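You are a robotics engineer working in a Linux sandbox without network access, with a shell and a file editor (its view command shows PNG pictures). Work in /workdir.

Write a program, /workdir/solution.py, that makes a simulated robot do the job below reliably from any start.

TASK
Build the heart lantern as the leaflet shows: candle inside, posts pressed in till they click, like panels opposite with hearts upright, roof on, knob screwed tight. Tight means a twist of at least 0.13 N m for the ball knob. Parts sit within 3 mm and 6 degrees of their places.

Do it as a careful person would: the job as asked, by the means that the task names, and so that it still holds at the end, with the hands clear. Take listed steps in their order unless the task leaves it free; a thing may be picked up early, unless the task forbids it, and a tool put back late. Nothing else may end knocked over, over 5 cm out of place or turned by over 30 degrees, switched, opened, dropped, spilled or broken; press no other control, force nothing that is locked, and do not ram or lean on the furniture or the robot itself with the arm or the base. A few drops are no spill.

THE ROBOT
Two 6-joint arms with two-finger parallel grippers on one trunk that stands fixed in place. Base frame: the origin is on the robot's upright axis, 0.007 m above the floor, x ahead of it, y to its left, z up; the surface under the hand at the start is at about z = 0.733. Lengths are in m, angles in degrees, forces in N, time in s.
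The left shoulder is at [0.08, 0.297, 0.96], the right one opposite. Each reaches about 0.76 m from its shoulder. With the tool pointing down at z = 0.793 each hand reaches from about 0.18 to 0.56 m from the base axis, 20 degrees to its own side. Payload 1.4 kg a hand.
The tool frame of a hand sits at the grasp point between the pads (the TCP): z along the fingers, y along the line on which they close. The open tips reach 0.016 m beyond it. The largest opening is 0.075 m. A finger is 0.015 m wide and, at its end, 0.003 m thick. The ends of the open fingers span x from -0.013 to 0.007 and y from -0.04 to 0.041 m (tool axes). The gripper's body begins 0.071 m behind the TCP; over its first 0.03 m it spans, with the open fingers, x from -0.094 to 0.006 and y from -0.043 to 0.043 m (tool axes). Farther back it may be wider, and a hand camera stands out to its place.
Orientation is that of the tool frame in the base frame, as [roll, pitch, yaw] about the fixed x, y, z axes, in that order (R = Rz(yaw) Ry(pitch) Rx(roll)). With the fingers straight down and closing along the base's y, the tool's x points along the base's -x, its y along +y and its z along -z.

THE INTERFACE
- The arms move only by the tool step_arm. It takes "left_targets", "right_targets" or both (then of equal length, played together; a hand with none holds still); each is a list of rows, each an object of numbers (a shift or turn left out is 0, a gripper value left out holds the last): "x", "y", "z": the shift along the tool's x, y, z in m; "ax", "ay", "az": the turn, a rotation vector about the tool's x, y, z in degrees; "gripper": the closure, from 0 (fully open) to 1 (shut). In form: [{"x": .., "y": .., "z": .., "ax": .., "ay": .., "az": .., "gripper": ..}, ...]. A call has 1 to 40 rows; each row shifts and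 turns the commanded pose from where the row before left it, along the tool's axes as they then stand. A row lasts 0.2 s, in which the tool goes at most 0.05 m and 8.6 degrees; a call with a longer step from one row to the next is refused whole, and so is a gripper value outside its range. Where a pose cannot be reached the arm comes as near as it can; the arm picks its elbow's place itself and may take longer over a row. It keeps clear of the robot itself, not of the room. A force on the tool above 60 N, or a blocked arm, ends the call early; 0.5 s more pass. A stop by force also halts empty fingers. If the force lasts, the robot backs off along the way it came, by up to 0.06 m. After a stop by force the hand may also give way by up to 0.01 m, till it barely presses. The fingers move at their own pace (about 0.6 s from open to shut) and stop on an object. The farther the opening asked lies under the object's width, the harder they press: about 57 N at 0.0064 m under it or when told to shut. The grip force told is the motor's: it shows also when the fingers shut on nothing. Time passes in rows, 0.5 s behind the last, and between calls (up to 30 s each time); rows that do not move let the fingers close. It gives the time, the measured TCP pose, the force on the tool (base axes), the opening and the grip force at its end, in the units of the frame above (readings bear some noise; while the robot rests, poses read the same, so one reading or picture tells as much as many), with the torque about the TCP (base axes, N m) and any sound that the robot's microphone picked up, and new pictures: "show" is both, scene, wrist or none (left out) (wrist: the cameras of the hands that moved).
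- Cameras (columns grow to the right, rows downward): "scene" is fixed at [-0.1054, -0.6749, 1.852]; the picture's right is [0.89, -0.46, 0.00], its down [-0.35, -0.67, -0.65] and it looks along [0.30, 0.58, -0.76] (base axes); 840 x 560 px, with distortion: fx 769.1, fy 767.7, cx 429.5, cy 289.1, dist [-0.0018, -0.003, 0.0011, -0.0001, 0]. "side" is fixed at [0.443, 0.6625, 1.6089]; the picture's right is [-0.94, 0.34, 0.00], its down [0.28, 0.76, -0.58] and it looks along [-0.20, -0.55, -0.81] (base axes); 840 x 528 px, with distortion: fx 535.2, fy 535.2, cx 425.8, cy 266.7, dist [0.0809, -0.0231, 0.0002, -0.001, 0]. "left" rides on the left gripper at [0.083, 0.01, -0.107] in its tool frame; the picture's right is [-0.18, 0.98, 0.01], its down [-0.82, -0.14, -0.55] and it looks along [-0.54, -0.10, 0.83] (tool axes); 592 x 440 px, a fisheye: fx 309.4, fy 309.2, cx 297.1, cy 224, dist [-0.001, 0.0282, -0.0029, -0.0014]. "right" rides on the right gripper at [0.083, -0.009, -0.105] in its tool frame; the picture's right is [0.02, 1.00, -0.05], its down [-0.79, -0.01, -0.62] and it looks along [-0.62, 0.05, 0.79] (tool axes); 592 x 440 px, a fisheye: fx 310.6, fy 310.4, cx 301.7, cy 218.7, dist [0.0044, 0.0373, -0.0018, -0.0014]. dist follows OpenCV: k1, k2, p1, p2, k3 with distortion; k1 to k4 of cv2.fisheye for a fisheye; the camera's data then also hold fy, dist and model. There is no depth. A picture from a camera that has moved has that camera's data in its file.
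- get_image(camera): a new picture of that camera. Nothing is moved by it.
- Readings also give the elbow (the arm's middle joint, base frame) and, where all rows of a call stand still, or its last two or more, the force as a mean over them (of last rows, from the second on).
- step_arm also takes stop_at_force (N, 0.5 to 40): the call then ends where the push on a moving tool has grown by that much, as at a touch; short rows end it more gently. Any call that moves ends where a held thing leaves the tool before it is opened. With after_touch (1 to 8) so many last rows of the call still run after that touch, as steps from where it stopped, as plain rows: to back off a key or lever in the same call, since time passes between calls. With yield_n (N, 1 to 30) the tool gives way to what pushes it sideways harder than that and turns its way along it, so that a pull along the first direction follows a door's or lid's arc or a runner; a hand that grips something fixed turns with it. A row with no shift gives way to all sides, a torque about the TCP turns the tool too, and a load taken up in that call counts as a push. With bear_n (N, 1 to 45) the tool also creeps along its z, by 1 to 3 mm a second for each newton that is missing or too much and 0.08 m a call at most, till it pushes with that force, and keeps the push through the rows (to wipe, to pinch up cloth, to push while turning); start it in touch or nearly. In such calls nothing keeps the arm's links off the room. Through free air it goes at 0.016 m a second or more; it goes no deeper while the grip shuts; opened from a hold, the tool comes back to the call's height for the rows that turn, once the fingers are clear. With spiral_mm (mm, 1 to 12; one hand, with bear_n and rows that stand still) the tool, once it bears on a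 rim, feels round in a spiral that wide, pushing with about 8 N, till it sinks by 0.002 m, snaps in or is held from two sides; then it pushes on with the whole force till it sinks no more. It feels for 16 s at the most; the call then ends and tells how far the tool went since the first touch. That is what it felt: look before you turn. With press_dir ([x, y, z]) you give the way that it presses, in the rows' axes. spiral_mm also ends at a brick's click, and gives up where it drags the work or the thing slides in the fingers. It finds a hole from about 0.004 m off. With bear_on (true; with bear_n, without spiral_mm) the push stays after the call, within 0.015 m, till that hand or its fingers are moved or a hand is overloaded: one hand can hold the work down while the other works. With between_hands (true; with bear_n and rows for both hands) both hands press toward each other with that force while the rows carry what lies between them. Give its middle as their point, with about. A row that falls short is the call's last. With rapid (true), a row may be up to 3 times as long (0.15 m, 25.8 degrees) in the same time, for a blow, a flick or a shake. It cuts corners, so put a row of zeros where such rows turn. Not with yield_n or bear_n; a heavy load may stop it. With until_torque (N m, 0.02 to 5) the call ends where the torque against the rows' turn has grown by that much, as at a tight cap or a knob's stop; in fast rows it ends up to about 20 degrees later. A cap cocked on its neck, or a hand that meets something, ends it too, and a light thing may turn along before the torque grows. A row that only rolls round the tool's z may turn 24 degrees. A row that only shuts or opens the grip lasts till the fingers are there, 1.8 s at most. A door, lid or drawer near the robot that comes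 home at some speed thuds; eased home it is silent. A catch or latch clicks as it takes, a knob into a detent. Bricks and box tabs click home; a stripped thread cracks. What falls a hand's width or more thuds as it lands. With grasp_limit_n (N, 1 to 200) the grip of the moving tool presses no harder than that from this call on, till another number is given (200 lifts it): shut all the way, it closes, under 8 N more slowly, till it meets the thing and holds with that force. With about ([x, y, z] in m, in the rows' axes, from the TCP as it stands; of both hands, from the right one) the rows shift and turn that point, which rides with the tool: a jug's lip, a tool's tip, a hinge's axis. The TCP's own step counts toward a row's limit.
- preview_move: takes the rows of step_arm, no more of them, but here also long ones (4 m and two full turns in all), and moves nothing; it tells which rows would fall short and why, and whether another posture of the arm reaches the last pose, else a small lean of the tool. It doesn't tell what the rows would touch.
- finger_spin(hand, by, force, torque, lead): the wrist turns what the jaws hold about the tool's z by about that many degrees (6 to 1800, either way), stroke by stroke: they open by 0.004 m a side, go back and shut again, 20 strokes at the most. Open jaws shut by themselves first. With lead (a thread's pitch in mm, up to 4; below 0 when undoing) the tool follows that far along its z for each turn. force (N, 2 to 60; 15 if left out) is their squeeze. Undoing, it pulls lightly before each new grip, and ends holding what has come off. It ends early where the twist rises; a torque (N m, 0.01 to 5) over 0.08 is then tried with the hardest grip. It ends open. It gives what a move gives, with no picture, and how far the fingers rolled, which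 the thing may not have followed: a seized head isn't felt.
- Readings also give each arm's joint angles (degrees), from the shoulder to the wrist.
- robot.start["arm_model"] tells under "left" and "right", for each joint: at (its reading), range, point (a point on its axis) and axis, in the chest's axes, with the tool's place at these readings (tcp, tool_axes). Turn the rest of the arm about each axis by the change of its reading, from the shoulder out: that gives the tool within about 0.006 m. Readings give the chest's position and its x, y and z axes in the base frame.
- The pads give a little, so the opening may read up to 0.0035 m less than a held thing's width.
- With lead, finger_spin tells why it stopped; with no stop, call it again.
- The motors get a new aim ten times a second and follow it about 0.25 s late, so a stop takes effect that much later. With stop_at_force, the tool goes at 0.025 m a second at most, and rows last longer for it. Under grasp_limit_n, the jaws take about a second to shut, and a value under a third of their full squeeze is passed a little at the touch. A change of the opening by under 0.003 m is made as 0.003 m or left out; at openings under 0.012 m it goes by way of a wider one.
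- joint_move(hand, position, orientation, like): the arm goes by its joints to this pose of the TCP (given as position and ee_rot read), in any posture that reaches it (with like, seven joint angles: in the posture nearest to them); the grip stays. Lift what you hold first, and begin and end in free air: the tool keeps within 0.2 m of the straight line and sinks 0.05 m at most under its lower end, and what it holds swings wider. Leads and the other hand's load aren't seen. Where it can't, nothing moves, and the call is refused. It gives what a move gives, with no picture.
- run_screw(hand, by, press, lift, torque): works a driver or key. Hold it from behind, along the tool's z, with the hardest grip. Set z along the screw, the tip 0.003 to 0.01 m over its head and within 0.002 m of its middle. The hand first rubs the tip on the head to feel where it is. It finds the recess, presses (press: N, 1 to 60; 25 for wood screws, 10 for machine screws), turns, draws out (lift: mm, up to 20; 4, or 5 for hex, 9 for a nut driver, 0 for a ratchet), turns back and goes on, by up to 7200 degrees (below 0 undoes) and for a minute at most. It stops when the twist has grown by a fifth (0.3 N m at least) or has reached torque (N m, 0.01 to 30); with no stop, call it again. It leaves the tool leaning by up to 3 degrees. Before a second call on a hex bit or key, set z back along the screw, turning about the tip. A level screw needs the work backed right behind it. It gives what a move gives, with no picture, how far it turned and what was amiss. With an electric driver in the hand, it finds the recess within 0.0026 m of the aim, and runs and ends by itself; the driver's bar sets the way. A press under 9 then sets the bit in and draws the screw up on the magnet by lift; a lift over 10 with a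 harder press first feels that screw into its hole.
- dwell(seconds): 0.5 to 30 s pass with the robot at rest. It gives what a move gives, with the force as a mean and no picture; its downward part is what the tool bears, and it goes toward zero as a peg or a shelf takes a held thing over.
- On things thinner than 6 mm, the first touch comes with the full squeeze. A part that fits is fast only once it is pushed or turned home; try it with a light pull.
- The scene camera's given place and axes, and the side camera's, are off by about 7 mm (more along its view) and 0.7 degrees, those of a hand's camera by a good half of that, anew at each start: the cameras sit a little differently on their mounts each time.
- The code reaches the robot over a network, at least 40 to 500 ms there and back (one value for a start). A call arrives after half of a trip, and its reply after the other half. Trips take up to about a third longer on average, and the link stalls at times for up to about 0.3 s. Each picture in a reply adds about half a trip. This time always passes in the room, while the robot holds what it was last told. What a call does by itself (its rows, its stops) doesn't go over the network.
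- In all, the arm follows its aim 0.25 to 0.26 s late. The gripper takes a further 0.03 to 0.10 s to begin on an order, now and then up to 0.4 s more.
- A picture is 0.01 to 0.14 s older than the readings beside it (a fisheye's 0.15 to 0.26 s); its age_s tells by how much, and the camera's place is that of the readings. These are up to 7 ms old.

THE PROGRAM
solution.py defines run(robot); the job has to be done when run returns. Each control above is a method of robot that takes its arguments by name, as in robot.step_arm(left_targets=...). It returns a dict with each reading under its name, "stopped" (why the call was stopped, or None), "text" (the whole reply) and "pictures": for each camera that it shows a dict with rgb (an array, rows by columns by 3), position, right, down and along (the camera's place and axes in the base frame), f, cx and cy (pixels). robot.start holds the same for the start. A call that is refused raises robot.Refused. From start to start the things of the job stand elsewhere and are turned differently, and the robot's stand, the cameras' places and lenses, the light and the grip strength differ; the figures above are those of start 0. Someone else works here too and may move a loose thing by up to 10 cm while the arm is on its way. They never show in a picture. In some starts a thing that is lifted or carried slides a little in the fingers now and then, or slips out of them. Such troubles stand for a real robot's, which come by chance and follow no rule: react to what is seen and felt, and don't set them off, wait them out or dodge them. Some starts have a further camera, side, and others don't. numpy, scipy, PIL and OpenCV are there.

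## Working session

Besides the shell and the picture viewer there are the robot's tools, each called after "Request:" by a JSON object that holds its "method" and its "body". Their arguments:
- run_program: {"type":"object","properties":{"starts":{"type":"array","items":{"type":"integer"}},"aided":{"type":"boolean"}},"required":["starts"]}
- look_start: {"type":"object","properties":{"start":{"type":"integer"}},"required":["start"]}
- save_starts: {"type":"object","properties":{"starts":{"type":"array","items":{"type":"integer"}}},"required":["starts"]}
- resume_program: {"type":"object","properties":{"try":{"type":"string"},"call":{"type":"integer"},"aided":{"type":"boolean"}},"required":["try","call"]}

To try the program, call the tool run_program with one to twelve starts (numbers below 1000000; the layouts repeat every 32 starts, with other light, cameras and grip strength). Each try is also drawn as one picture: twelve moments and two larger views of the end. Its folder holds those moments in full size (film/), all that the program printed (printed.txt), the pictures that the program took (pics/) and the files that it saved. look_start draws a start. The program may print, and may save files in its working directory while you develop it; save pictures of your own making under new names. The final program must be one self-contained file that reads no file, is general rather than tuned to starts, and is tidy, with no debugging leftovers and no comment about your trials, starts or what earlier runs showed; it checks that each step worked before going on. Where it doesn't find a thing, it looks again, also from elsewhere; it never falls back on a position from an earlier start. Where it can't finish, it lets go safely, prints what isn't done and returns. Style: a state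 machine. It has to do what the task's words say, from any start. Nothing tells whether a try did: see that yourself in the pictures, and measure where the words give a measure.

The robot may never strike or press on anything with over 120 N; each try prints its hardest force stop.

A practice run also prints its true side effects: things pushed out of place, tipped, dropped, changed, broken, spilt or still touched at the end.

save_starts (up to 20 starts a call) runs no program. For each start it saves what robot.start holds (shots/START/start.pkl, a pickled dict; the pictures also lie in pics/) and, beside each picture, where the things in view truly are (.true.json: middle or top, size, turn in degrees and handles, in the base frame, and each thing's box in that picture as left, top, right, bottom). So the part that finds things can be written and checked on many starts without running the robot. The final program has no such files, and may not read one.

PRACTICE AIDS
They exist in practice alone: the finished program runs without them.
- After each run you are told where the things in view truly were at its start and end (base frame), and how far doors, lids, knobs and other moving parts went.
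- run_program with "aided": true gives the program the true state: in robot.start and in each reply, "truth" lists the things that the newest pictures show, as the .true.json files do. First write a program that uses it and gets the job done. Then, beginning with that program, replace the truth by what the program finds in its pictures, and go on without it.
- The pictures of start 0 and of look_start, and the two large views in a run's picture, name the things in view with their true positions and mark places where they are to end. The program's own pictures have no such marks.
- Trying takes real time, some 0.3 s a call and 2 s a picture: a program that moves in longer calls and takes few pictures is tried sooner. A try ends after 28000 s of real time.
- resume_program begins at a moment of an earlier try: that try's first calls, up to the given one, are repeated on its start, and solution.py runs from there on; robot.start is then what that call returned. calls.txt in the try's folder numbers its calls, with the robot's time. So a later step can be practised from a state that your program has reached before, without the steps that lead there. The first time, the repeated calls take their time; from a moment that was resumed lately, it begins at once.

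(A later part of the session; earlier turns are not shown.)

```bash
cd /workdir && cp -r src v/src_ctx7 && cat src/00_head.py src/10_geometry.py src/20_arm.py src/30_shapes.py
```

```text
"""Builds the heart lantern: candle, four posts, four panels, roof and ball knob.

The hand cameras survey the table. Edge models of the parts are fitted to their
pictures, which also measures how far the soft arms lie from their readings.
A state machine (class Job) then fetches each part, lines it up by sight, puts
it in by feel and looks whether it sits before it goes on to the next.

Lengths are in m, joint angles in degrees and rotation vectors in radians.
A pose is a 4 x 4 matrix; most functions also take stacks of poses.
"""
import contextlib
import copy
import itertools

import cv2
import numpy as np
from scipy.linalg import block_diag
from scipy.sparse.csgraph import dijkstra
from scipy.spatial.transform import Rotation

MM = 0.001
DEG = np.pi / 180
X, Y, Z = np.eye(3)
RANDOM = np.random.default_rng(0)


class Setback(Exception):
    """A step did not work; the text says what was seen or felt."""


class NoWay(Setback):
    """An arm cannot get somewhere through free air."""
# ---------------------------------------------------------------- geometry

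def length(vectors):
    return np.sqrt(np.einsum("...i,...i", vectors, vectors))


def unit(vectors):
    vectors = np.asarray(vectors)
    return vectors / (length(vectors)[..., None] + 1e-12)


def pose(place=(0, 0, 0), turn=(0, 0, 0)):
    """The pose with this origin and this rotation vector."""
    place, turn = np.asarray(place, float), np.array(turn, float)
    result = np.zeros(np.broadcast_shapes(place.shape, turn.shape)[:-1] + (4, 4))
    result[..., :3, :3] = Rotation.from_rotvec(turn.reshape(-1, 3)).as_matrix().reshape(turn.shape + (3,))
    result[..., :3, 3] = place
    result[..., 3, 3] = 1
    return result


def turned(axis, degrees):
    return pose(turn=np.multiply.outer(np.multiply(degrees, DEG), axis))


def raised(frame, height):
    return pose(np.multiply.outer(height, Z)) @ frame


def inverse(frame):
    return np.linalg.inv(frame)


def rotate(frame, vectors):
    return vectors @ np.swapaxes(frame[..., :3, :3], -1, -2)


def carry(frame, points):
    """Points (rows) of a frame, seen from that frame's parent."""
    return rotate(frame, points) + frame[..., None, :3, 3]


def nudged(frame, step):
    """The frame shifted by step[:3] and turned about its origin by step[3:], both in its parent's axes."""
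    result = pose(turn=step[..., 3:]) @ frame
    result[..., :3, 3] = frame[..., :3, 3] + step[..., :3]
    return result


def offset(start, end):
    """The step that nudges start to end."""
    turn = end[..., :3, :3] @ np.swapaxes(start[..., :3, :3], -1, -2)
    shift = end[..., :3, 3] - start[..., :3, 3]
    vector = Rotation.from_matrix(turn.reshape(-1, 3, 3)).as_rotvec()
    return np.concatenate([shift, vector.reshape(shift.shape)], -1)


def lever(pivot):
    """The matrix that makes a step about the origin out of a step about the pivot."""
    matrix = np.eye(6)
    matrix[:3, 3:] = np.cross(np.eye(3), pivot)
    return matrix


def spread(shift_mm, turn_degrees, pivot=(0, 0, 0)):
    """The matrix that makes likely steps out of six standard normal numbers."""
    return lever(pivot) * np.r_[np.ones(3) * shift_mm * MM, np.ones(3) * turn_degrees * DEG]


def pointing(yaw, tilt):
    """A tool that points down, leans by tilt toward the heading yaw, and closes level."""
    return turned(Z, yaw) @ turned(Y, 180 - np.asarray(tilt))


def heading(frame):
    return np.arctan2(frame[..., 1, 0], frame[..., 0, 0]) / DEG


def lean(frame):
    return np.arccos(np.clip(frame[..., 2, 2], -1, 1)) / DEG


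def grid(*axes):
    """All combinations of the given values, one to a row."""
    return np.stack(np.meshgrid(*axes, indexing="ij"), -1).reshape(-1, len(axes)).astype(float)


class Box:
    """A solid that hides things and is in the way; pad rounds it off outward."""

    def __init__(self, frame, low, high, pad=0.0):
        self.frame = frame @ pose(np.add(low, high) / 2)
        self.inward = inverse(self.frame)
        self.half = np.abs(np.subtract(high, low)) / 2
        self.pad = pad

    def distance(self, points):
        outside = np.abs(carry(self.inward, points)) - self.half
        return length(np.maximum(outside, 0)) + np.minimum(outside.max(-1), 0) - self.pad

    def depth(self, eye, rays):
        """How far each ray from the eye runs before it meets the box."""
        origin, rays = carry(self.inward, eye[None]).T, self.inward[:3, :3] @ rays.T + 1e-9
        wall = np.sign(rays) * (self.half[:, None] - 0.2 * MM)
        enter, leave = ((-wall - origin) / rays).max(0), ((wall - origin) / rays).min(0)
        return np.where((enter < leave) & (enter > 0), enter, np.inf)


def free_depth(boxes, eye, rays):
    return np.min([box.depth(eye, rays) for box in boxes], 0)
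# ---------------------------------------------------------------- arms

FULL_GAP = 0.075
# A finger's cross sections in tool axes (mm): z, far edge x, near edge x, thickness.
FINGER = np.array([(14.5, -7.5, 6, 3), (7, -13.5, 6, 4), (-2, -20.5, 6.5, 5.5), (-12, -27, 7, 7.5),
                   (-24, -35, 8, 12), (-37, -47, 9, 17), (-49, -62, 10, 21), (-62, -95, 11, 23)])
# Balls that fill the gripper's body and motor (mm): x, y, z, radius.
BODY = np.r_[grid((-84, -57, -31, -4), (-33, -11, 11, 33), (-76,), (13,)), grid((-44,), (0,), (-102, -136, -170), (32,)),
             grid((-80,), (-7, 7), (-93,), (15,))]
LINK_RADII = np.r_[np.full(9, 48), 39, 39] * MM
# What is unknown about an arm: each joint's zero and gain, the wrist's sag and slack under
# load, the shoulder's pose and the tool's pose.
ERROR_MEAN = np.r_[np.zeros(12), 0.4, 0.3, 0.2, 0.04, 0.04, 0, 0, 0, 0, 0, -0.9 * DEG, np.zeros(7)]
ERROR_SIZE = np.r_[0.4, 0.5, 0.7, 2, 1.5, 2, np.full(6, 0.08), np.full(3, 0.4), np.full(3, 0.1),
                   np.diag(spread((8, 2.5, 3), (0.2, 0.5, 0.3))), np.diag(spread(2, (0.3, 0.3, 1.3)))]
STIFFNESS = np.array([80, 80, 80, 10, 10, 10]) * DEG  # N m for each degree that a joint trails its command
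LEAST_ELBOW = 40  # an arm that is stretched further strays far from its readings
JOINT_PLAY = np.array([0.12, 0.05, 0.06, 0.1, 0.1, 0.1])


class Arm:
    """One arm: its kinematics, its bulk, its camera, and how it stands now."""

    def __init__(self, name, start):
        model, joints, chest = start["arm_model"][name], [0, 1, 3, 4, 5, 6], np.array(start["chest position"])
        self.name = name
        self.side = 1 if name == "left" else -1
        self.rest = np.array(model["at"])[joints]
        self.limits = np.array(model["range"])[joints]
        self.pivots = np.array(model["point"])[joints] + chest
        self.axes = unit(np.array(model["axis"])[joints])
        self.tool = pose(model["tcp"] + chest, Rotation.from_matrix(np.transpose(model["tool_axes"])).as_rotvec())
        along = np.linalg.lstsq(self.axes[4:].T, self.pivots[5] - self.pivots[4], rcond=None)[0]
        self.pivots[4:] = self.pivots[4] + along[0] * self.axes[4]
        self.pivots[0, 2] = self.pivots[1, 2]
        self.wrist = carry(inverse(self.tool), self.pivots[4:5])[0]
        self.lengths = length(np.diff(self.pivots[:5], axis=0))
        plain = self.plain_angles(self.tool)[0]
        self.signs = np.sign(self.plain_angles(self.forward(self.rest + 1))[0] - plain)
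        self.zeros = self.rest - self.signs * plain
        self.read(start)
        self.command = self.reading
        camera = start["pictures"][name]
        view = Rotation.from_matrix(np.transpose([camera["right"], camera["down"], camera["along"]]))
        self.mount = inverse(self.reading) @ pose(camera["position"], view.as_rotvec())
        self.lens = Lens(camera)
        self.play = np.zeros(6)

    def read(self, reply):
        turn = Rotation.from_euler("xyz", reply[self.name + "_ee_rot"], degrees=True)
        self.reading = pose(reply[self.name + "_position"], turn.as_rotvec())
        self.angles = self.solve(self.reading)[0]
        self.gap = reply[self.name + "_finger_gap"]
        self.force = np.array(reply[self.name + "_wrist_force"])
        self.torque = np.array(reply[self.name + "_moment"])

    def stance(self, x, y, z, yaw, tilt, roll):
        """A tool pose that is given for the left arm and mirrored for the right one."""
        return pose((x, y * self.side, z)) @ pointing(yaw * self.side, tilt) @ turned(Z, roll * self.side)

    def links(self, angles):
        """How each link has moved from the rest posture."""
        turns = pose(self.pivots, self.axes * (angles - self.rest)[..., None] * DEG) @ pose(-self.pivots)
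        return list(itertools.accumulate(np.moveaxis(turns, -3, 0), np.matmul))

    def forward(self, angles):
        return self.links(angles)[-1] @ self.tool

    def plain_angles(self, tool):
        """The joint angles counted from the upright, and how far the wrist lies out of reach."""
        shoulder, upper, fore, hand = self.lengths
        wrist = tool[..., :3, :3] @ self.wrist + tool[..., :3, 3] - self.pivots[0]
        swing = np.arctan2(wrist[..., 1], wrist[..., 0])
        cos, sin = np.cos(swing)[..., None], np.sin(swing)[..., None]
        outward = tool[..., 0, :3] * cos + tool[..., 1, :3] * sin
        across = tool[..., 1, :3] * cos - tool[..., 0, :3] * sin
        pitch = np.arctan2(outward[..., 2], -tool[..., 2, 2])
        out = length(wrist[..., :2]) - shoulder - hand * np.sin(pitch)
        up = wrist[..., 2] + hand * np.cos(pitch)
        span = np.hypot(out, up)
        bend = np.arccos(np.clip((span ** 2 - upper ** 2 - fore ** 2) / (2 * upper * fore), -1, 1))
        lift = np.arctan2(out, up) - np.arctan2(fore * np.sin(bend), upper + fore * np.cos(bend))
        angles = [swing, lift, bend, np.pi - pitch - lift - bend, np.arcsin(np.clip(across[..., 2], -1, 1)),
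                  np.arctan2(across[..., 0], across[..., 1])]
        return np.stack(angles, -1) / DEG, np.maximum(span - upper - fore, 0)

    def solve(self, tool):
        """The joint angles for a tool pose, and how many degrees they keep from their limits."""
        plain, beyond = self.plain_angles(tool)
        angles = plain * self.signs + self.zeros
        room = np.minimum(angles - self.limits[:, 0], self.limits[:, 1] - angles)
        room[..., 2] = np.minimum(room[..., 2] - 15, angles[..., 2] - LEAST_ELBOW) - beyond / MM
        return angles, room.min(-1)

    def true_pose(self, angles, errors, play=0.0):
        """Where the tool is when the joints read these angles."""
        links = self.links(angles)
        weight = carry(links[-1] @ self.tool, np.array([[-0.042, 0, -0.12]]))
        load = np.concatenate([9.8 * np.cross(weight - carry(links[j], self.pivots[j:j + 1]),
                                              rotate(links[j], self.axes[j:j + 1]))[..., 2] for j in (3, 4, 5)], -1)
        zero, gain, sag, slack, stand, mount = np.split(errors, [6, 12, 15, 18, 24], -1)
        bent = angles + play + zero + gain * (angles - self.rest) / 50
        bent[..., 3:] += sag * load + slack * np.tanh(load / 0.03)
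        shoulder = nudged(pose(self.pivots[0]), stand) @ pose(-self.pivots[0])
        return shoulder @ self.forward(bent) @ pose(mount[..., :3], mount[..., 3:])

    def hand_balls(self, gap):
        """Balls (x, y, z, radius in tool axes) that fill the fingers, the body and the camera."""
        balls = [(x, side * (gap / MM + thick) / 2, z, thick / 2) for z, far, near, thick in FINGER
                 for x in np.linspace(far + thick / 2, near - thick / 2, 4 + (z < -60)) for side in (1, -1)]
        camera = self.mount[:3, 3] / MM + (2, 0, -16)
        rod = np.linspace((-5, 0, -125, 9), (*camera, 9), 5)
        return np.r_[balls, BODY, rod, [(*camera + y * Y, 17) for y in (-8, 8)]] * MM

    def link_centres(self, angles):
        """Points along the upper arm, the forearm, and the wrist with its motor."""
        rows = [np.linspace(self.pivots[j + 1], self.pivots[j], count, endpoint=False) for j, count in ((1, 3), (2, 5))]
        rows.append(self.pivots[4] + np.outer((0, 0.058, 0.082), self.axes[4] * self.side))
        return np.concatenate([carry(link, points) for link, points in zip(self.links(angles)[1:], rows)], -2)

    def boxes(self, angles, tool, gap, pad=0.0):
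        solids = [((-95, -44, -113), (7, 44, -70)), ((-72, -28, -190), (-16, 28, -113))]
        for (z, far, near, thick), end in zip(FINGER[1::2], np.r_[16, FINGER[1::2, 0]]):
            solids += [((far, side * gap / MM / 2, z), (near, side * (gap / MM / 2 + thick), end)) for side in (1, -1)]
        camera = self.mount[:3, 3] / MM
        solids += [(camera - (14, 15, 31), camera + (17, 15, 1)), ((-16, -10, -132), (camera[0], 10, -120))]
        boxes = [Box(tool, *np.multiply(solid, MM), pad) for solid in solids]
        return boxes + [Box(pose(centre), *np.outer((-0.7, 0.7), np.full(3, radius)), pad + 0.2 * radius)
                        for centre, radius in zip(self.link_centres(angles), LINK_RADII)]
# ---------------------------------------------------------------- shapes

SIDES = ((X, Y), (Y, -X), (-X, -Y), (-Y, X))
# The kit's measures in mm; each kit is some percent larger or smaller as a whole.
BASE_HALF, BASE_TOP, RING_RADIUS, RING_TOP, SOCKET_SPAN = 68, 24, 27, 31, 50
TENON, POST_TOP, PANEL_TOP, KNOB_MIDDLE = 12, 132, 117, 12.65
SKIRT, ROOF_TOP, THREAD_TOP, STUD_TOP = 10, 61.5, 67.8, 72


def compass(count):
    return turned(Z, np.arange(count) * 360 / count)[:, :3, 0]


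class Shape:
    """What a kind of part looks like, in mm about the middle of its foot.

    edges: rows of point, direction, the normals of two faces, radius and straightness;
        with a radius, the edge is the outline of a cylinder (straight) or a ball about the point.
    patches: for each colour, rows of point and normal.
    core: points that show a colour however the part is turned.
    period: the least turn that leaves it looking the same (0 if it is round).
    weight: in N; wobble: by how many degrees it may lean where it stands.
    """

    def __init__(self, name, period, pad=0, weight=0.2, wobble=0.0):
        self.name, self.period, self.pad, self.weight, self.wobble = name, period, pad, weight, wobble
        self.edges, self.patches, self.core, self.solids = np.zeros((0, 14)), {}, [], []

    def edge(self, point, direction, face, other_face, radius=0, straight=0):
        self.edges = np.vstack([self.edges, np.r_[point, direction, face, other_face, radius, straight]])

    def line(self, start, end, face, other_face, count):
        for point in np.linspace(start, end, count + 2)[1:-1]:
            self.edge(point, unit(end - start), face, other_face)

    def circle(self, radius, z, face, count, rim=False):
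        for out in compass(count):
            self.edge(out * radius + Z * z, np.cross(Z, out), face, out if rim else face)

    def block(self, half_x, half_y, low, high, counts, middle=(0, 0, 0)):
        half = np.array([half_x, half_y, 0])
        for (out, along), count in zip(SIDES, counts[1::-1] * 2):
            first, second = middle + (out - along) * half, middle + (out + along) * half
            self.line(first + Z * high, second + Z * high, Z, out, count)
            self.line(first + Z * low, second + Z * low, -Z, out, count // 2)
            self.line(second + Z * low, second + Z * high, out, along, counts[2])
        self.solids.append((middle - half + Z * low, middle + half + Z * high))

    def patch(self, colour, points, normals):
        rows = np.hstack(np.broadcast_arrays(np.atleast_2d(points), normals))
        self.patches[colour] = np.vstack([self.patches.get(colour, np.zeros((0, 6))), rows])

    def include(self, other, frame):
        ways = rotate(frame, other.edges[:, 3:12].reshape(-1, 3)).reshape(-1, 9)
        self.edges = np.r_[self.edges, np.c_[carry(frame, other.edges[:, :3]), ways, other.edges[:, 12:]]]
        for colour, rows in other.patches.items():
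            self.patch(colour, carry(frame, rows[:, :3]), rotate(frame, rows[:, 3:]))
        self.period = 360


def base_shape():
    shape = Shape("base", 90, weight=3.1)
    shape.block(BASE_HALF, BASE_HALF, 0, BASE_TOP, (22, 22, 3))
    for out, along in SIDES:
        socket = (out + along) * SOCKET_SPAN + Z * BASE_TOP
        for u, v in SIDES:
            shape.line(socket + (u - v) * 6.5, socket + (u + v) * 6.5, Z, Z, 2)
        shape.patch("wood", [out * 63 + along * k + Z * BASE_TOP for k in (-30, 0, 30, 63)], Z)
    shape.circle(RING_RADIUS - 3, RING_TOP, Z, 24)
    shape.circle(RING_RADIUS, RING_TOP, Z, 24)
    shape.patch("brass", compass(8) * (RING_RADIUS - 1.5) + Z * RING_TOP, Z)
    shape.core = [("wood", out * 56 + Z * BASE_TOP) for out in compass(8)] + [("wood", Z * BASE_TOP)]
    return shape


def candle_shape():
    shape = Shape("candle", 0, pad=6, weight=0.6, wobble=0.1)
    shape.circle(22, 56.2, Z, 36, rim=True)
    shape.circle(22, 0, -Z, 36, rim=True)
    for z, way in grid(np.linspace(6, 50, 10), (1, -1)):
        shape.edge(Z * z, Z * way, Z, Z, 22, 1)
    shape.patch("cream", compass(8) * 17 + Z * 56, Z)
    for z in (14, 42):
        shape.patch("cream", compass(8) * 22 + Z * z, compass(8))
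    shape.core = [("cream", Z * z) for z in (10, 25)] + [("cream", out * 15 + Z * 48) for out in compass(4)]
    shape.solids = [((-15.5, -15.5, 1), (15.5, 15.5, 55)), ((-3, -3, 55), (3, 3, 78))]
    return shape


def post_shape():
    shape = Shape("post", 90, wobble=0.1)
    low, top = Z * TENON, Z * POST_TOP
    for out, along in SIDES:
        shape.line((out + along) * 10 + low, (out + along) * 10 + top, out, along, 14)
        shape.line(out * 4.8 - along * 3 + top, out * 4.8 + along * 3 + top, Z, Z, 1)
        for way in (along, -along):
            lip, corner = out * 10 + way * 3, (out + way) * 10
            shape.line(lip + low, lip + top, out, out, 7)
            shape.line(lip + top, corner + top, Z, out, 2)
            shape.line(lip + low, corner + low, -Z, out, 2)
            shape.line(lip + top, lip - out * 5.2 + top, Z, Z, 1)
            shape.patch("wood", [out * 10 + way * 6 + Z * z for z in (20, 75, 127)], out)
        shape.patch("wood", (out + along) * 6 + top, Z)
    shape.core = [("wood", Z * z) for z in (25, 60, 95, 125)]
    shape.solids = [((-10, -10, TENON), (10, 10, POST_TOP)), ((-6, -6, 0), (6, 6, TENON))]
    return shape


def panel_shape(colour, hearts):
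    """hearts: the x and z of each cut-out's tip, and its half width."""
    shape = Shape(colour + " panel", 180, wobble=0.5)
    shape.block(44, 2, 0, PANEL_TOP, (18, 1, 14))
    for face in (Y, -Y):
        for x, z, half in hearts:
            t = np.outer(np.linspace(0.8, 2.3, half // 4), (1, -1)).reshape(-1, 1) + (0, 0.01)
            height = 17 + 13 * np.cos(t) - 5 * np.cos(2 * t) - 2 * np.cos(3 * t) - np.cos(4 * t)
            curve = np.stack([x + half * np.sin(t) ** 3, 0 * t, z + half * height / 16], -1) + face * 2
            for point, further in curve:
                shape.edge(point, unit(further - point), face, face)
        shape.patch(colour, np.r_[grid((-36, -12, 12, 36), (0,), (110,)), grid((-36, 36), (0,), (28, 62)),
                                  grid((-24, 0, 24), (0,), (100,))] + face * 2, face)
    shape.patch("wood", grid((-36, -18, 0, 18, 36), (0,), (PANEL_TOP,)), Z)
    shape.core = [("edge", Z * PANEL_TOP), (colour, Z * 106)]
    return shape


def roof_shape():
    shape = Shape("roof", 90, weight=2.1, wobble=1)
    shape.block(70.8, 70.8, SKIRT, 15, (22, 22, 0))
    shape.block(18, 18, 39.7, ROOF_TOP, (6, 6, 3))
    for out, along in SIDES:
        slope = unit(out + 2 * Z)
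        shape.line((out - along) * 66, (out + along) * 66, -Z, out, 10)
        shape.line((out - along) * 65 + Z * 15, (out + along) * 65 + Z * 15, slope, slope, 14)
        shape.patch("slate", [out * 52 + along * k + Z * 22 for k in (-40, 0, 40)], slope)
        shape.patch("wood", [out * 68 + along * k + Z * 15 for k in (-35, 35)], Z)
        shape.patch("wood", (out + along) * 11 + Z * ROOF_TOP, Z)
        shape.core += [("slate", out * 48 + Z * 24), ("wood", out * 11 + Z * 58)]
    shape.solids += [((-half, -half, 15), (half, half, 15 + (65 - half) * 0.52)) for half in (30, 42, 54)]
    shape.solids += [((-66, -66, 0), (66, 66, SKIRT)), ((-1.7, -1.7, ROOF_TOP), (1.7, 1.7, STUD_TOP))]
    for z, way in grid((64, 67, 70), (1, -1)):
        shape.edge(Z * z, Z * way, Z, Z, 2.5, 1)
    return shape


def knob_shape():
    shape = Shape("knob", 0, pad=6)
    ways = unit(np.delete(grid(*[(-1, 0, 1)] * 3), 13, 0))
    for way in ways:
        shape.edge(Z * KNOB_MIDDLE, way, Z, Z, 15)
    shape.patch("red", ways * 12 + Z * KNOB_MIDDLE, ways)
    shape.core = [("red", Z * 9)]
    shape.solids = [((-8, -8, 5), (8, 8, 21))]
    return shape


def post_rack_shape():
    shape = Shape("post rack", 180)
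    shape.block(115, 30, 0, 21, (26, 8, 2))
    shape.patch("pine", grid((-108, -60, 0, 60, 108), (-22, 22), (21,)), Z)
    shape.core = [("pine", out * 14 + Z * 21) for out in compass(4)]
    return shape


def panel_rack_shape():
    shape = Shape("panel rack", 180)
    shape.block(100, 55, 0, 8, (20, 12, 0))
    for slot, side in grid((-82.5, -27.5, 27.5, 82.5), (-8, 8)):
        for out in (X, -X):
            rib = X * (slot + side) + out * 5 + Z * 28
            shape.line(rib - Y * 55, rib + Y * 55, Z, out, 5)
        shape.patch("pine", grid((slot + side,), (-50, 50), (28,)), Z)
        shape.solids.append(((slot + side - 5, -55, 8), (slot + side + 5, 55, 28)))
    shape.core = [("pine", out * 50 + Z * 15) for out in compass(8)]
    return shape


def finger_shape():
    """The outline of the wide open fingers as their own camera sees it, in tool axes."""
    shape = Shape("fingers", 0)
    far = np.c_[(-9.9, -13.4, -17.9, -21.9, -25.8, -29.6, -33.5, -37.4, -41.3), np.zeros(9),
                (11, 7, 2, -4, -10, -16, -22, -28, -34)]
    back = np.c_[np.full(13, 6), (3.1, 3.8, 4.7, 5.5, 6.4, 7.4, 9.7, 12.2, 14.7, 17.2, 19.7, 22.1, 23.2),
                 (12, 8, 3, -2, -7, -12, -18, -24, -30, -36, -42, -48, -54)]
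    for outline, side in itertools.product((far, back), (1, -1)):
        points = (outline + Y * FULL_GAP / MM / 2) * (1, side, 1)
        for point, direction in zip(points, unit(np.gradient(points, axis=0))):
            shape.edge(point, direction, X, X)
    return shape


BASE, CANDLE, POST, ROOF, KNOB = base_shape(), candle_shape(), post_shape(), roof_shape(), knob_shape()
PINK_PANEL = panel_shape("pink", [(-18, 69, 14), (18, 69, 14), (0, 28.5, 14)])
GREY_PANEL = panel_shape("grey", [(0, 30.5, 28)])
PANELS = (PINK_PANEL, GREY_PANEL)
POST_RACK, PANEL_RACK, FINGERS = post_rack_shape(), panel_rack_shape(), finger_shape()
RACKS = {POST: POST_RACK, PINK_PANEL: PANEL_RACK, GREY_PANEL: PANEL_RACK}
CARRIERS = (BASE, POST_RACK, PANEL_RACK)
```

```bash
cd /workdir && cat src/40_vision.py; cat dev/hook.py dev/x.py
```

```text
# ---------------------------------------------------------------- seeing

# Colours: log(red / green) and log(blue / green) after white balance, their spreads,
# and the least log brightness against the picture's usual one.
COLOURS = {"board": (-0.095, 0.09, 0.045, 0.04, -0.8), "wood": (0.31, -0.27, 0.11, 0.17, -3),
           "pine": (0.12, -0.22, 0.06, 0.09, -0.8), "cream": (0.02, -0.125, 0.07, 0.07, -0.4),
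           "pink": (0.55, 0.17, 0.14, 0.12, -3), "grey": (0.07, -0.025, 0.08, 0.05, -0.9),
           "slate": (0, 0.045, 0.04, 0.04, -0.5), "red": (1.35, 0.2, 0.33, 0.4, -3),
           "brass": (0.23, -0.56, 0.1, 0.17, -0.6)}
WIDEST_VIEW = 58 * DEG
COARSE = 4
# Turns that spread the knob's axis evenly over all directions, the upright one first.
WAYS = turned(Z, np.arange(3000) * 137.508) @ turned(Y, np.arccos(np.linspace(1, -1, 3000)) / DEG)


class Lens:
    """A hand camera's fisheye."""

    def __init__(self, camera):
        self.focal = np.float32([camera["f"], camera["fy"]])
        self.centre = np.float32([camera["cx"], camera["cy"]])
        self.bend = np.float32([*camera["dist"][::-1], 1])
        self.white = np.zeros(2)
        self.size = np.array(camera["rgb"].shape[1::-1])
        columns, rows = (np.arange(0, count, COARSE) + (COARSE - 1) / 2 for count in self.size)
        flat = (np.stack(np.meshgrid(columns, rows), -1) - self.centre) / self.focal
        angle = length(flat)
        for _ in range(8):
            angle = length(flat) / np.polyval(self.bend, angle ** 2)
        self.coarse_rays = np.dstack([unit(flat) * np.sin(angle)[..., None], np.cos(angle)])

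    def pixels(self, points):
        """Where points given in the camera's axes appear."""
        radius = np.hypot(points[..., 0], points[..., 1]) + 1e-9
        angle = np.arctan2(radius, points[..., 2])
        gain = angle * np.polyval(self.bend, np.minimum(angle ** 2, 2.5)) / radius
        return points[..., :2] * gain[..., None] * self.focal + self.centre

    def shows(self, points, pixels):
        column, row = pixels[..., 0], pixels[..., 1]
        return ((column > 4) & (column < self.size[0] - 5) & (row > 4) & (row < self.size[1] - 5)
                & (points[..., 2] > np.cos(WIDEST_VIEW) * length(points)))


class Picture:
    """A hand camera's picture. The World sets where it was taken from and what blocks its view."""

    def __init__(self, arm, rgb):
        self.arm, self.lens, self.rgb = arm, arm.lens, rgb
        self.camera = arm.mount
        self.depth = np.full(self.lens.coarse_rays.shape[:2], np.inf)
        soft = cv2.GaussianBlur(rgb.astype(np.float32), (0, 0), 1.1)
        dx, dy = cv2.Sobel(soft, -1, 1, 0) / 8, cv2.Sobel(soft, -1, 0, 1) / 8
        xx, yy, xy = (cv2.GaussianBlur(np.einsum("...i,...i", *pair), (0, 0), 0.8)
                      for pair in ((dx, dx), (dy, dy), (dx, dy)))
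        noise = 4 + 4 * np.median(xx + yy)
        self.grain = (np.dstack([yy - xx, -2 * xy]) / (xx + yy + noise)[..., None] * 127).astype(np.int8)
        red, green, blue = cv2.split(np.log(soft + 4))
        self.tint = np.float16(np.dstack([red - green, blue - green, green - np.percentile(green[::4, ::4], 70)]))

    def block(self, boxes):
        """Notes how far the camera sees in each direction before it meets one of the boxes."""
        eye, rays = self.camera[:3, 3], rotate(self.camera, self.lens.coarse_rays.reshape(-1, 3))
        depth = np.full(len(rays), np.inf)
        for box in boxes:
            toward = box.frame[:3, 3] - eye
            clear = toward @ toward - box.half @ box.half
            near = np.flatnonzero(rays @ toward > (np.sqrt(clear) if clear > 0 else -np.inf))
            depth[near] = np.minimum(depth[near], box.depth(eye, rays[near]))
        self.depth = depth.reshape(self.depth.shape)

    def sample(self, image, points):
        """The image's values at points in the camera's axes, their pixels, and how well each is in sight."""
        pixels = self.lens.pixels(points)
        seen = self.lens.shows(points, pixels)
        column, row = (((pixels[..., k] + 0.5) * seen).astype(np.intp) for k in (0, 1))
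        distance = length(points)
        seen &= self.depth[row // COARSE, column // COARSE] > distance - 6 * MM
        return image[row, column].astype(np.float32), pixels, seen * np.minimum(0.3 / distance, 1) ** 2

    def colour_match(self, colour, points):
        tint, _, seen = self.sample(self.tint, points)
        tint[..., :2] -= self.lens.white
        red, blue, red_spread, blue_spread, darkest = COLOURS[colour]
        miss = (((tint[..., 0] - red) / red_spread) ** 2 + ((tint[..., 1] - blue) / blue_spread) ** 2
                + (np.minimum(tint[..., 2] - darkest, 0) / 0.15) ** 2)
        return 1 / (1 + (miss / 3) ** 2), seen

    def edge_match(self, points, directions):
        grain, pixels, seen = self.sample(self.grain, points)
        u, v = np.moveaxis(unit(self.lens.pixels(points + directions * MM) - pixels), -1, 0)
        return (grain[..., 0] * (u * u - v * v) + grain[..., 1] * 2 * u * v) / 127, seen

    def nearest_edges(self, pixels, normals, reach):
        """How far along each normal the likeliest edge lies, in pixels, and its contrast."""
        steps = np.arange(-reach - 2, reach + 2.01, 0.5)
        across = pixels[:, None] + normals[:, None] * steps[:, None]
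        along = (normals[:, ::-1] * (1, -1))[:, None]
        profile = np.mean([cv2.remap(self.rgb, (across + along * k).astype(np.float32), None, cv2.INTER_CUBIC,
                                     borderMode=cv2.BORDER_REPLICATE) for k in (-1.5, -0.5, 0.5, 1.5)], 0)
        kernel = np.array([[-0.4, -1, -0.9, 0, 0.9, 1, 0.4]]) / 4.1
        contrast, slope = (length(cv2.filter2D(values, -1, kernel, borderType=cv2.BORDER_REPLICATE))
                           for values in (profile, (profile / 100) ** 2.2))
        before, here, after = slope[:, 2:-4], slope[:, 3:-3], slope[:, 4:-2]
        steps, contrast = steps[3:-3], contrast[:, 3:-3] * ((here >= before) & (here > after))
        best = np.arange(len(pixels)), (np.sqrt(contrast) * np.exp(-(steps / reach) ** 2)).argmax(1)
        between = (before[best] - after[best]) / (before[best] - 2 * here[best] + after[best] - 1e-9) / 4
        return steps[best[1]] + np.clip(between, -1, 1), contrast[best]


def outline(edges, scale, frames):
    """Edge points and directions of a shape posed in a camera's axes, and which of them face it."""
    edges, frames = edges.astype(np.float32), frames.astype(np.float32)
    size = np.float32(scale * MM)
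    points, directions = carry(frames, edges[:, :3] * size), rotate(frames, edges[:, 3:6])
    eye = -np.einsum("...ij,...i", frames[..., :3, :3], frames[..., :3, 3])
    heights = [eye @ normals.T - (edges[:, :3] * normals).sum(1) * size for normals in (edges[:, 6:9], edges[:, 9:12])]
    facing = np.maximum(*heights) > 0.15 * length(points)
    curved = edges[:, 12] > 0
    if curved.any():
        radius, middle, axis = edges[curved, 12] * size, points[..., curved, :], directions[..., curved, :]
        sideways = np.cross(axis, middle)
        distance = np.where(edges[curved, 13] > 0, length(sideways), length(middle))
        facing[..., curved] = length(sideways) > 1.5 * radius
        widening = np.maximum(1 - (radius / (distance + 1e-9)) ** 2, 0.1) ** -0.5
        points[..., curved, :] += unit(sideways) * (radius * widening)[..., None]
    return points, directions, facing


def likeness(shape, scale, frames, pictures, thin=1):
    """For each pose, from 0 to 1: how well the pictures show the shape's edges and colours there."""
    sums = np.zeros((2, 2, len(frames)))
    for picture in pictures:
        local = (inverse(picture.camera) @ frames).astype(np.float32)
        points, directions, facing = outline(shape.edges[::thin], scale, local)
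        match, seen = picture.edge_match(points, directions)
        sums[0] += (match * seen * facing).sum(1) * thin, (seen * facing).sum(1) * thin
        for colour, patches in shape.patches.items():
            points = carry(local, np.float32(patches[:, :3] * scale * MM))
            match, seen = picture.colour_match(colour, points)
            seen *= (rotate(local, np.float32(patches[:, 3:])) * unit(points)).sum(-1) < -0.15
            sums[1] += (match * seen).sum(1), seen.sum(1)
    doubt = np.sqrt(len(pictures)) / 2
    edges, colours = sums[0, 0] / (sums[0, 1] + 4 * doubt), sums[1, 0] / (sums[1, 1] + doubt)
    return (edges + 0.25) * (colours + 0.25) / 1.25 ** 2


def search(shape, scale, seeds, steps, pictures, rounds=7):
    """The likeliest pose near the seeds and its likeness; steps is the spread of the first round."""
    frames, thin = seeds, 1 + 2 * (len(shape.edges) > 100)
    for count in range(rounds):
        best = frames[np.argsort(-likeness(shape, scale, frames, pictures, thin))[:max(24 >> count, 4)]]
        jitter = RANDOM.standard_normal((240, 6)) @ steps.T * 0.7 ** count
        frames = np.r_[best, nudged(np.resize(best, (240, 4, 4)), jitter)]
    scores = likeness(shape, scale, frames, pictures)
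    return frames[scores.argmax()], scores.max()


def evidence_at(feature, points, pictures):
    """For each point, the share of the pictures that show a colour there, or one level "edge"."""
    total = count = 0
    for picture in pictures:
        inward = inverse(picture.camera)
        local = np.float32(carry(inward, points))[:, None]
        if feature == "edge":
            match, seen = picture.edge_match(local, np.float32(rotate(inward, compass(20)[:10])))
        else:
            match, seen = picture.colour_match(feature, local)
        total, count = total + match * seen, count + seen
    return (total / (count + 0.2 * np.sqrt(len(pictures)))).max(1)


def detect(shape, scale, spots, pictures, tilt=0.0):
    """The likeliest pose of a shape that stands on one of the spots, and its likeness."""
    shares = 1
    for count, (feature, point) in enumerate(shape.core, 1):
        shares = shares * (0.3 + evidence_at(feature, spots + point * scale * MM, pictures))
        keep = np.argsort(-shares)[:200 if count == len(shape.core) else 6000]
        spots, shares = spots[keep], shares[keep]
    seeds = (pose(spots)[:, None] @ turned(Z, np.arange(0, shape.period or 1, 10))).reshape(-1, 4, 4)
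    return search(shape, scale, seeds, spread((3, 3, 2), (tilt, tilt, 4)), pictures)


def hole_votes(scale, frame, picture):
    """For each of WAYS from the knob's middle: how clearly the picture shows its dark hole there, or else that it is not."""
    local = inverse(picture.camera) @ frame @ pose(Z * KNOB_MIDDLE * scale * MM) @ WAYS
    marks = (np.r_[compass(4) * 1.8, compass(8) * 6] - Z * KNOB_MIDDLE) * scale * MM
    tint, _, seen = picture.sample(picture.tint, np.float32(carry(local, marks)))
    red = tint[..., 0] + tint[..., 2]
    contrast = red[:, 4:].min(1) - red[:, :4].mean(1)
    facing = local[:, :3, 2] @ unit(local[0, :3, 3])
    return seen.min(1) * np.clip(4 * facing - 1.2, 0, 1) * (np.clip(contrast, 0, 0.8) - 0.1)
# ======== development only
import pickle, os, time, io, traceback
cv2.setNumThreads(1)
np.set_printoptions(precision=2,suppress=True,linewidth=200)
_G=globals()
class _P(pickle.Pickler):
    def persistent_id(s,o):
        if isinstance(o,Rec): return 'ROBOT'
        if isinstance(o,Shape) or (isinstance(o,type) and o.__module__==Job.__module__ and _G.get(o.__name__) is o):
            return [k for k,v in _G.items() if v is o][0]
class _U(pickle.Unpickler):
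    def persistent_load(s,k): return _G.get(k)
def dump(o,f):
    with open(f,'wb') as h: _P(h).dump(o)
def load(f): return _U(open(f,'rb')).load()
def say(*a):
    import re
    t=' '.join(map(str,a)); t=re.sub(r'-?0\.(?!\d)','0',re.sub(r'(?<=\S) +',' ',t).replace('[ ','[').replace(' ]',']'))
    with open('dbg.txt','a') as f: print(ROBOT.n,t,file=f)
class Rec:
    def __init__(s,robot):
        s.r=robot; s.start=robot.start; s.Refused=robot.Refused; s.n=0; s.f=open('log.pkl','wb'); s.truth=robot.start.get('truth'); s.keep('start',{},s.start)
    def keep(s,name,k,r):
        pickle.dump((name,k,{**r,'pictures':{c:{a:b for a,b in p.items() if a!='rgb'} for c,p in r.get('pictures',{}).items()}}),s.f); s.f.flush()
    def __getattr__(s,name):
        def f(**k):
            s.n+=1
            try: r=getattr(s.r,name)(**k)
            except s.Refused as e: say('REFUSED',name,e); s.keep(name,k,{}); raise
            s.keep(name,k,r); s.last=r
            if r.get('truth'): s.truth=r['truth']
            if r['stopped']: say('STOP',r['stopped'])
            for l in r['text'].split('\n'):
                if 'sound' in l or 'heard' in l or 'microph' in l: say('SOUND',l)
            return r
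        return f
def overlay(world,moment,picture,z=2):
    cam=world.hand(picture.arm,moment)@picture.arm.mount; boxes=world.blockers(moment)
    im=cv2.resize(picture.rgb[:,:,::-1],None,fx=z,fy=z,interpolation=cv2.INTER_CUBIC)
    for part in world.known():
        P,D,ok=outline(part.shape.edges,world.scale,inverse(cam)@world.place(part,moment)); uv=picture.lens.pixels(P)
        ok=ok&picture.lens.shows(P,uv)&(free_depth(boxes,cam[:3,3],rotate(cam,unit(P)))>length(P)-2*MM)
        for p in uv[ok]: cv2.circle(im,tuple((((p+.5)*z-.5)*16).astype(int)),12,(0,255,255) if part.holder else (0,255,0),-1,cv2.LINE_AA,4)
    return im
def mmdeg(v): return np.r_[v[:3]/MM,v[3:]/DEG].round(2)
_run=run
def run(robot):
    _G['ROBOT']=Rec(robot)
    try: _G['_run'](ROBOT)
    except Exception: say(traceback.format_exc()); print(traceback.format_exc()[-600:])
_update=World.update
def _upd(self,moment,watched):
    old={p:p.pose for p in watched}
    r=_update(self,moment,watched); os.makedirs('dbg',exist_ok=True)
    if 'ROBOT' in _G:
        cv2.imwrite(f'dbg/{ROBOT.n:03d}.jpg',np.hstack([overlay(self,moment,p) for p in moment.pictures]),[1,88])
        say('  look',*[f"{p.shape.name} {np.array(p.score)} {mmdeg(offset(old[p],p.pose)).round(1)}" for p in watched],'al',*[np.array(getattr(p,'aligned',())) for p in moment.pictures],'MISSING' if r else '')
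        odd=[(p.shape.name,len(h),round(np.mean(h),2)) for p,h in self.hits.items() if len(h)>40 and np.mean(h)<.3 and p not in watched]
        if odd: say('  odd',odd)
    return r
World.update=_upd
def drive(job,state):
    while state:
        job.state=state.__name__; os.makedirs('st',exist_ok=True); dump(job,f'st/{ROBOT.n:03d}_{state.__name__}.pkl'); say('STATE',state.__name__)
        try: state=state()
        except Setback as e:
            say('SETBACK',e); print('Setback',e); job.setbacks.append(str(e)); state=job.recover if len(job.setbacks)<=MOST_SETBACKS+3 else job.finish
def resume(f):
    job=load(f); ROBOT.n=int(os.path.basename(f).split('_')[0]); return job
def _run(robot):
    job=Job(robot); drive(job,job.survey)
```

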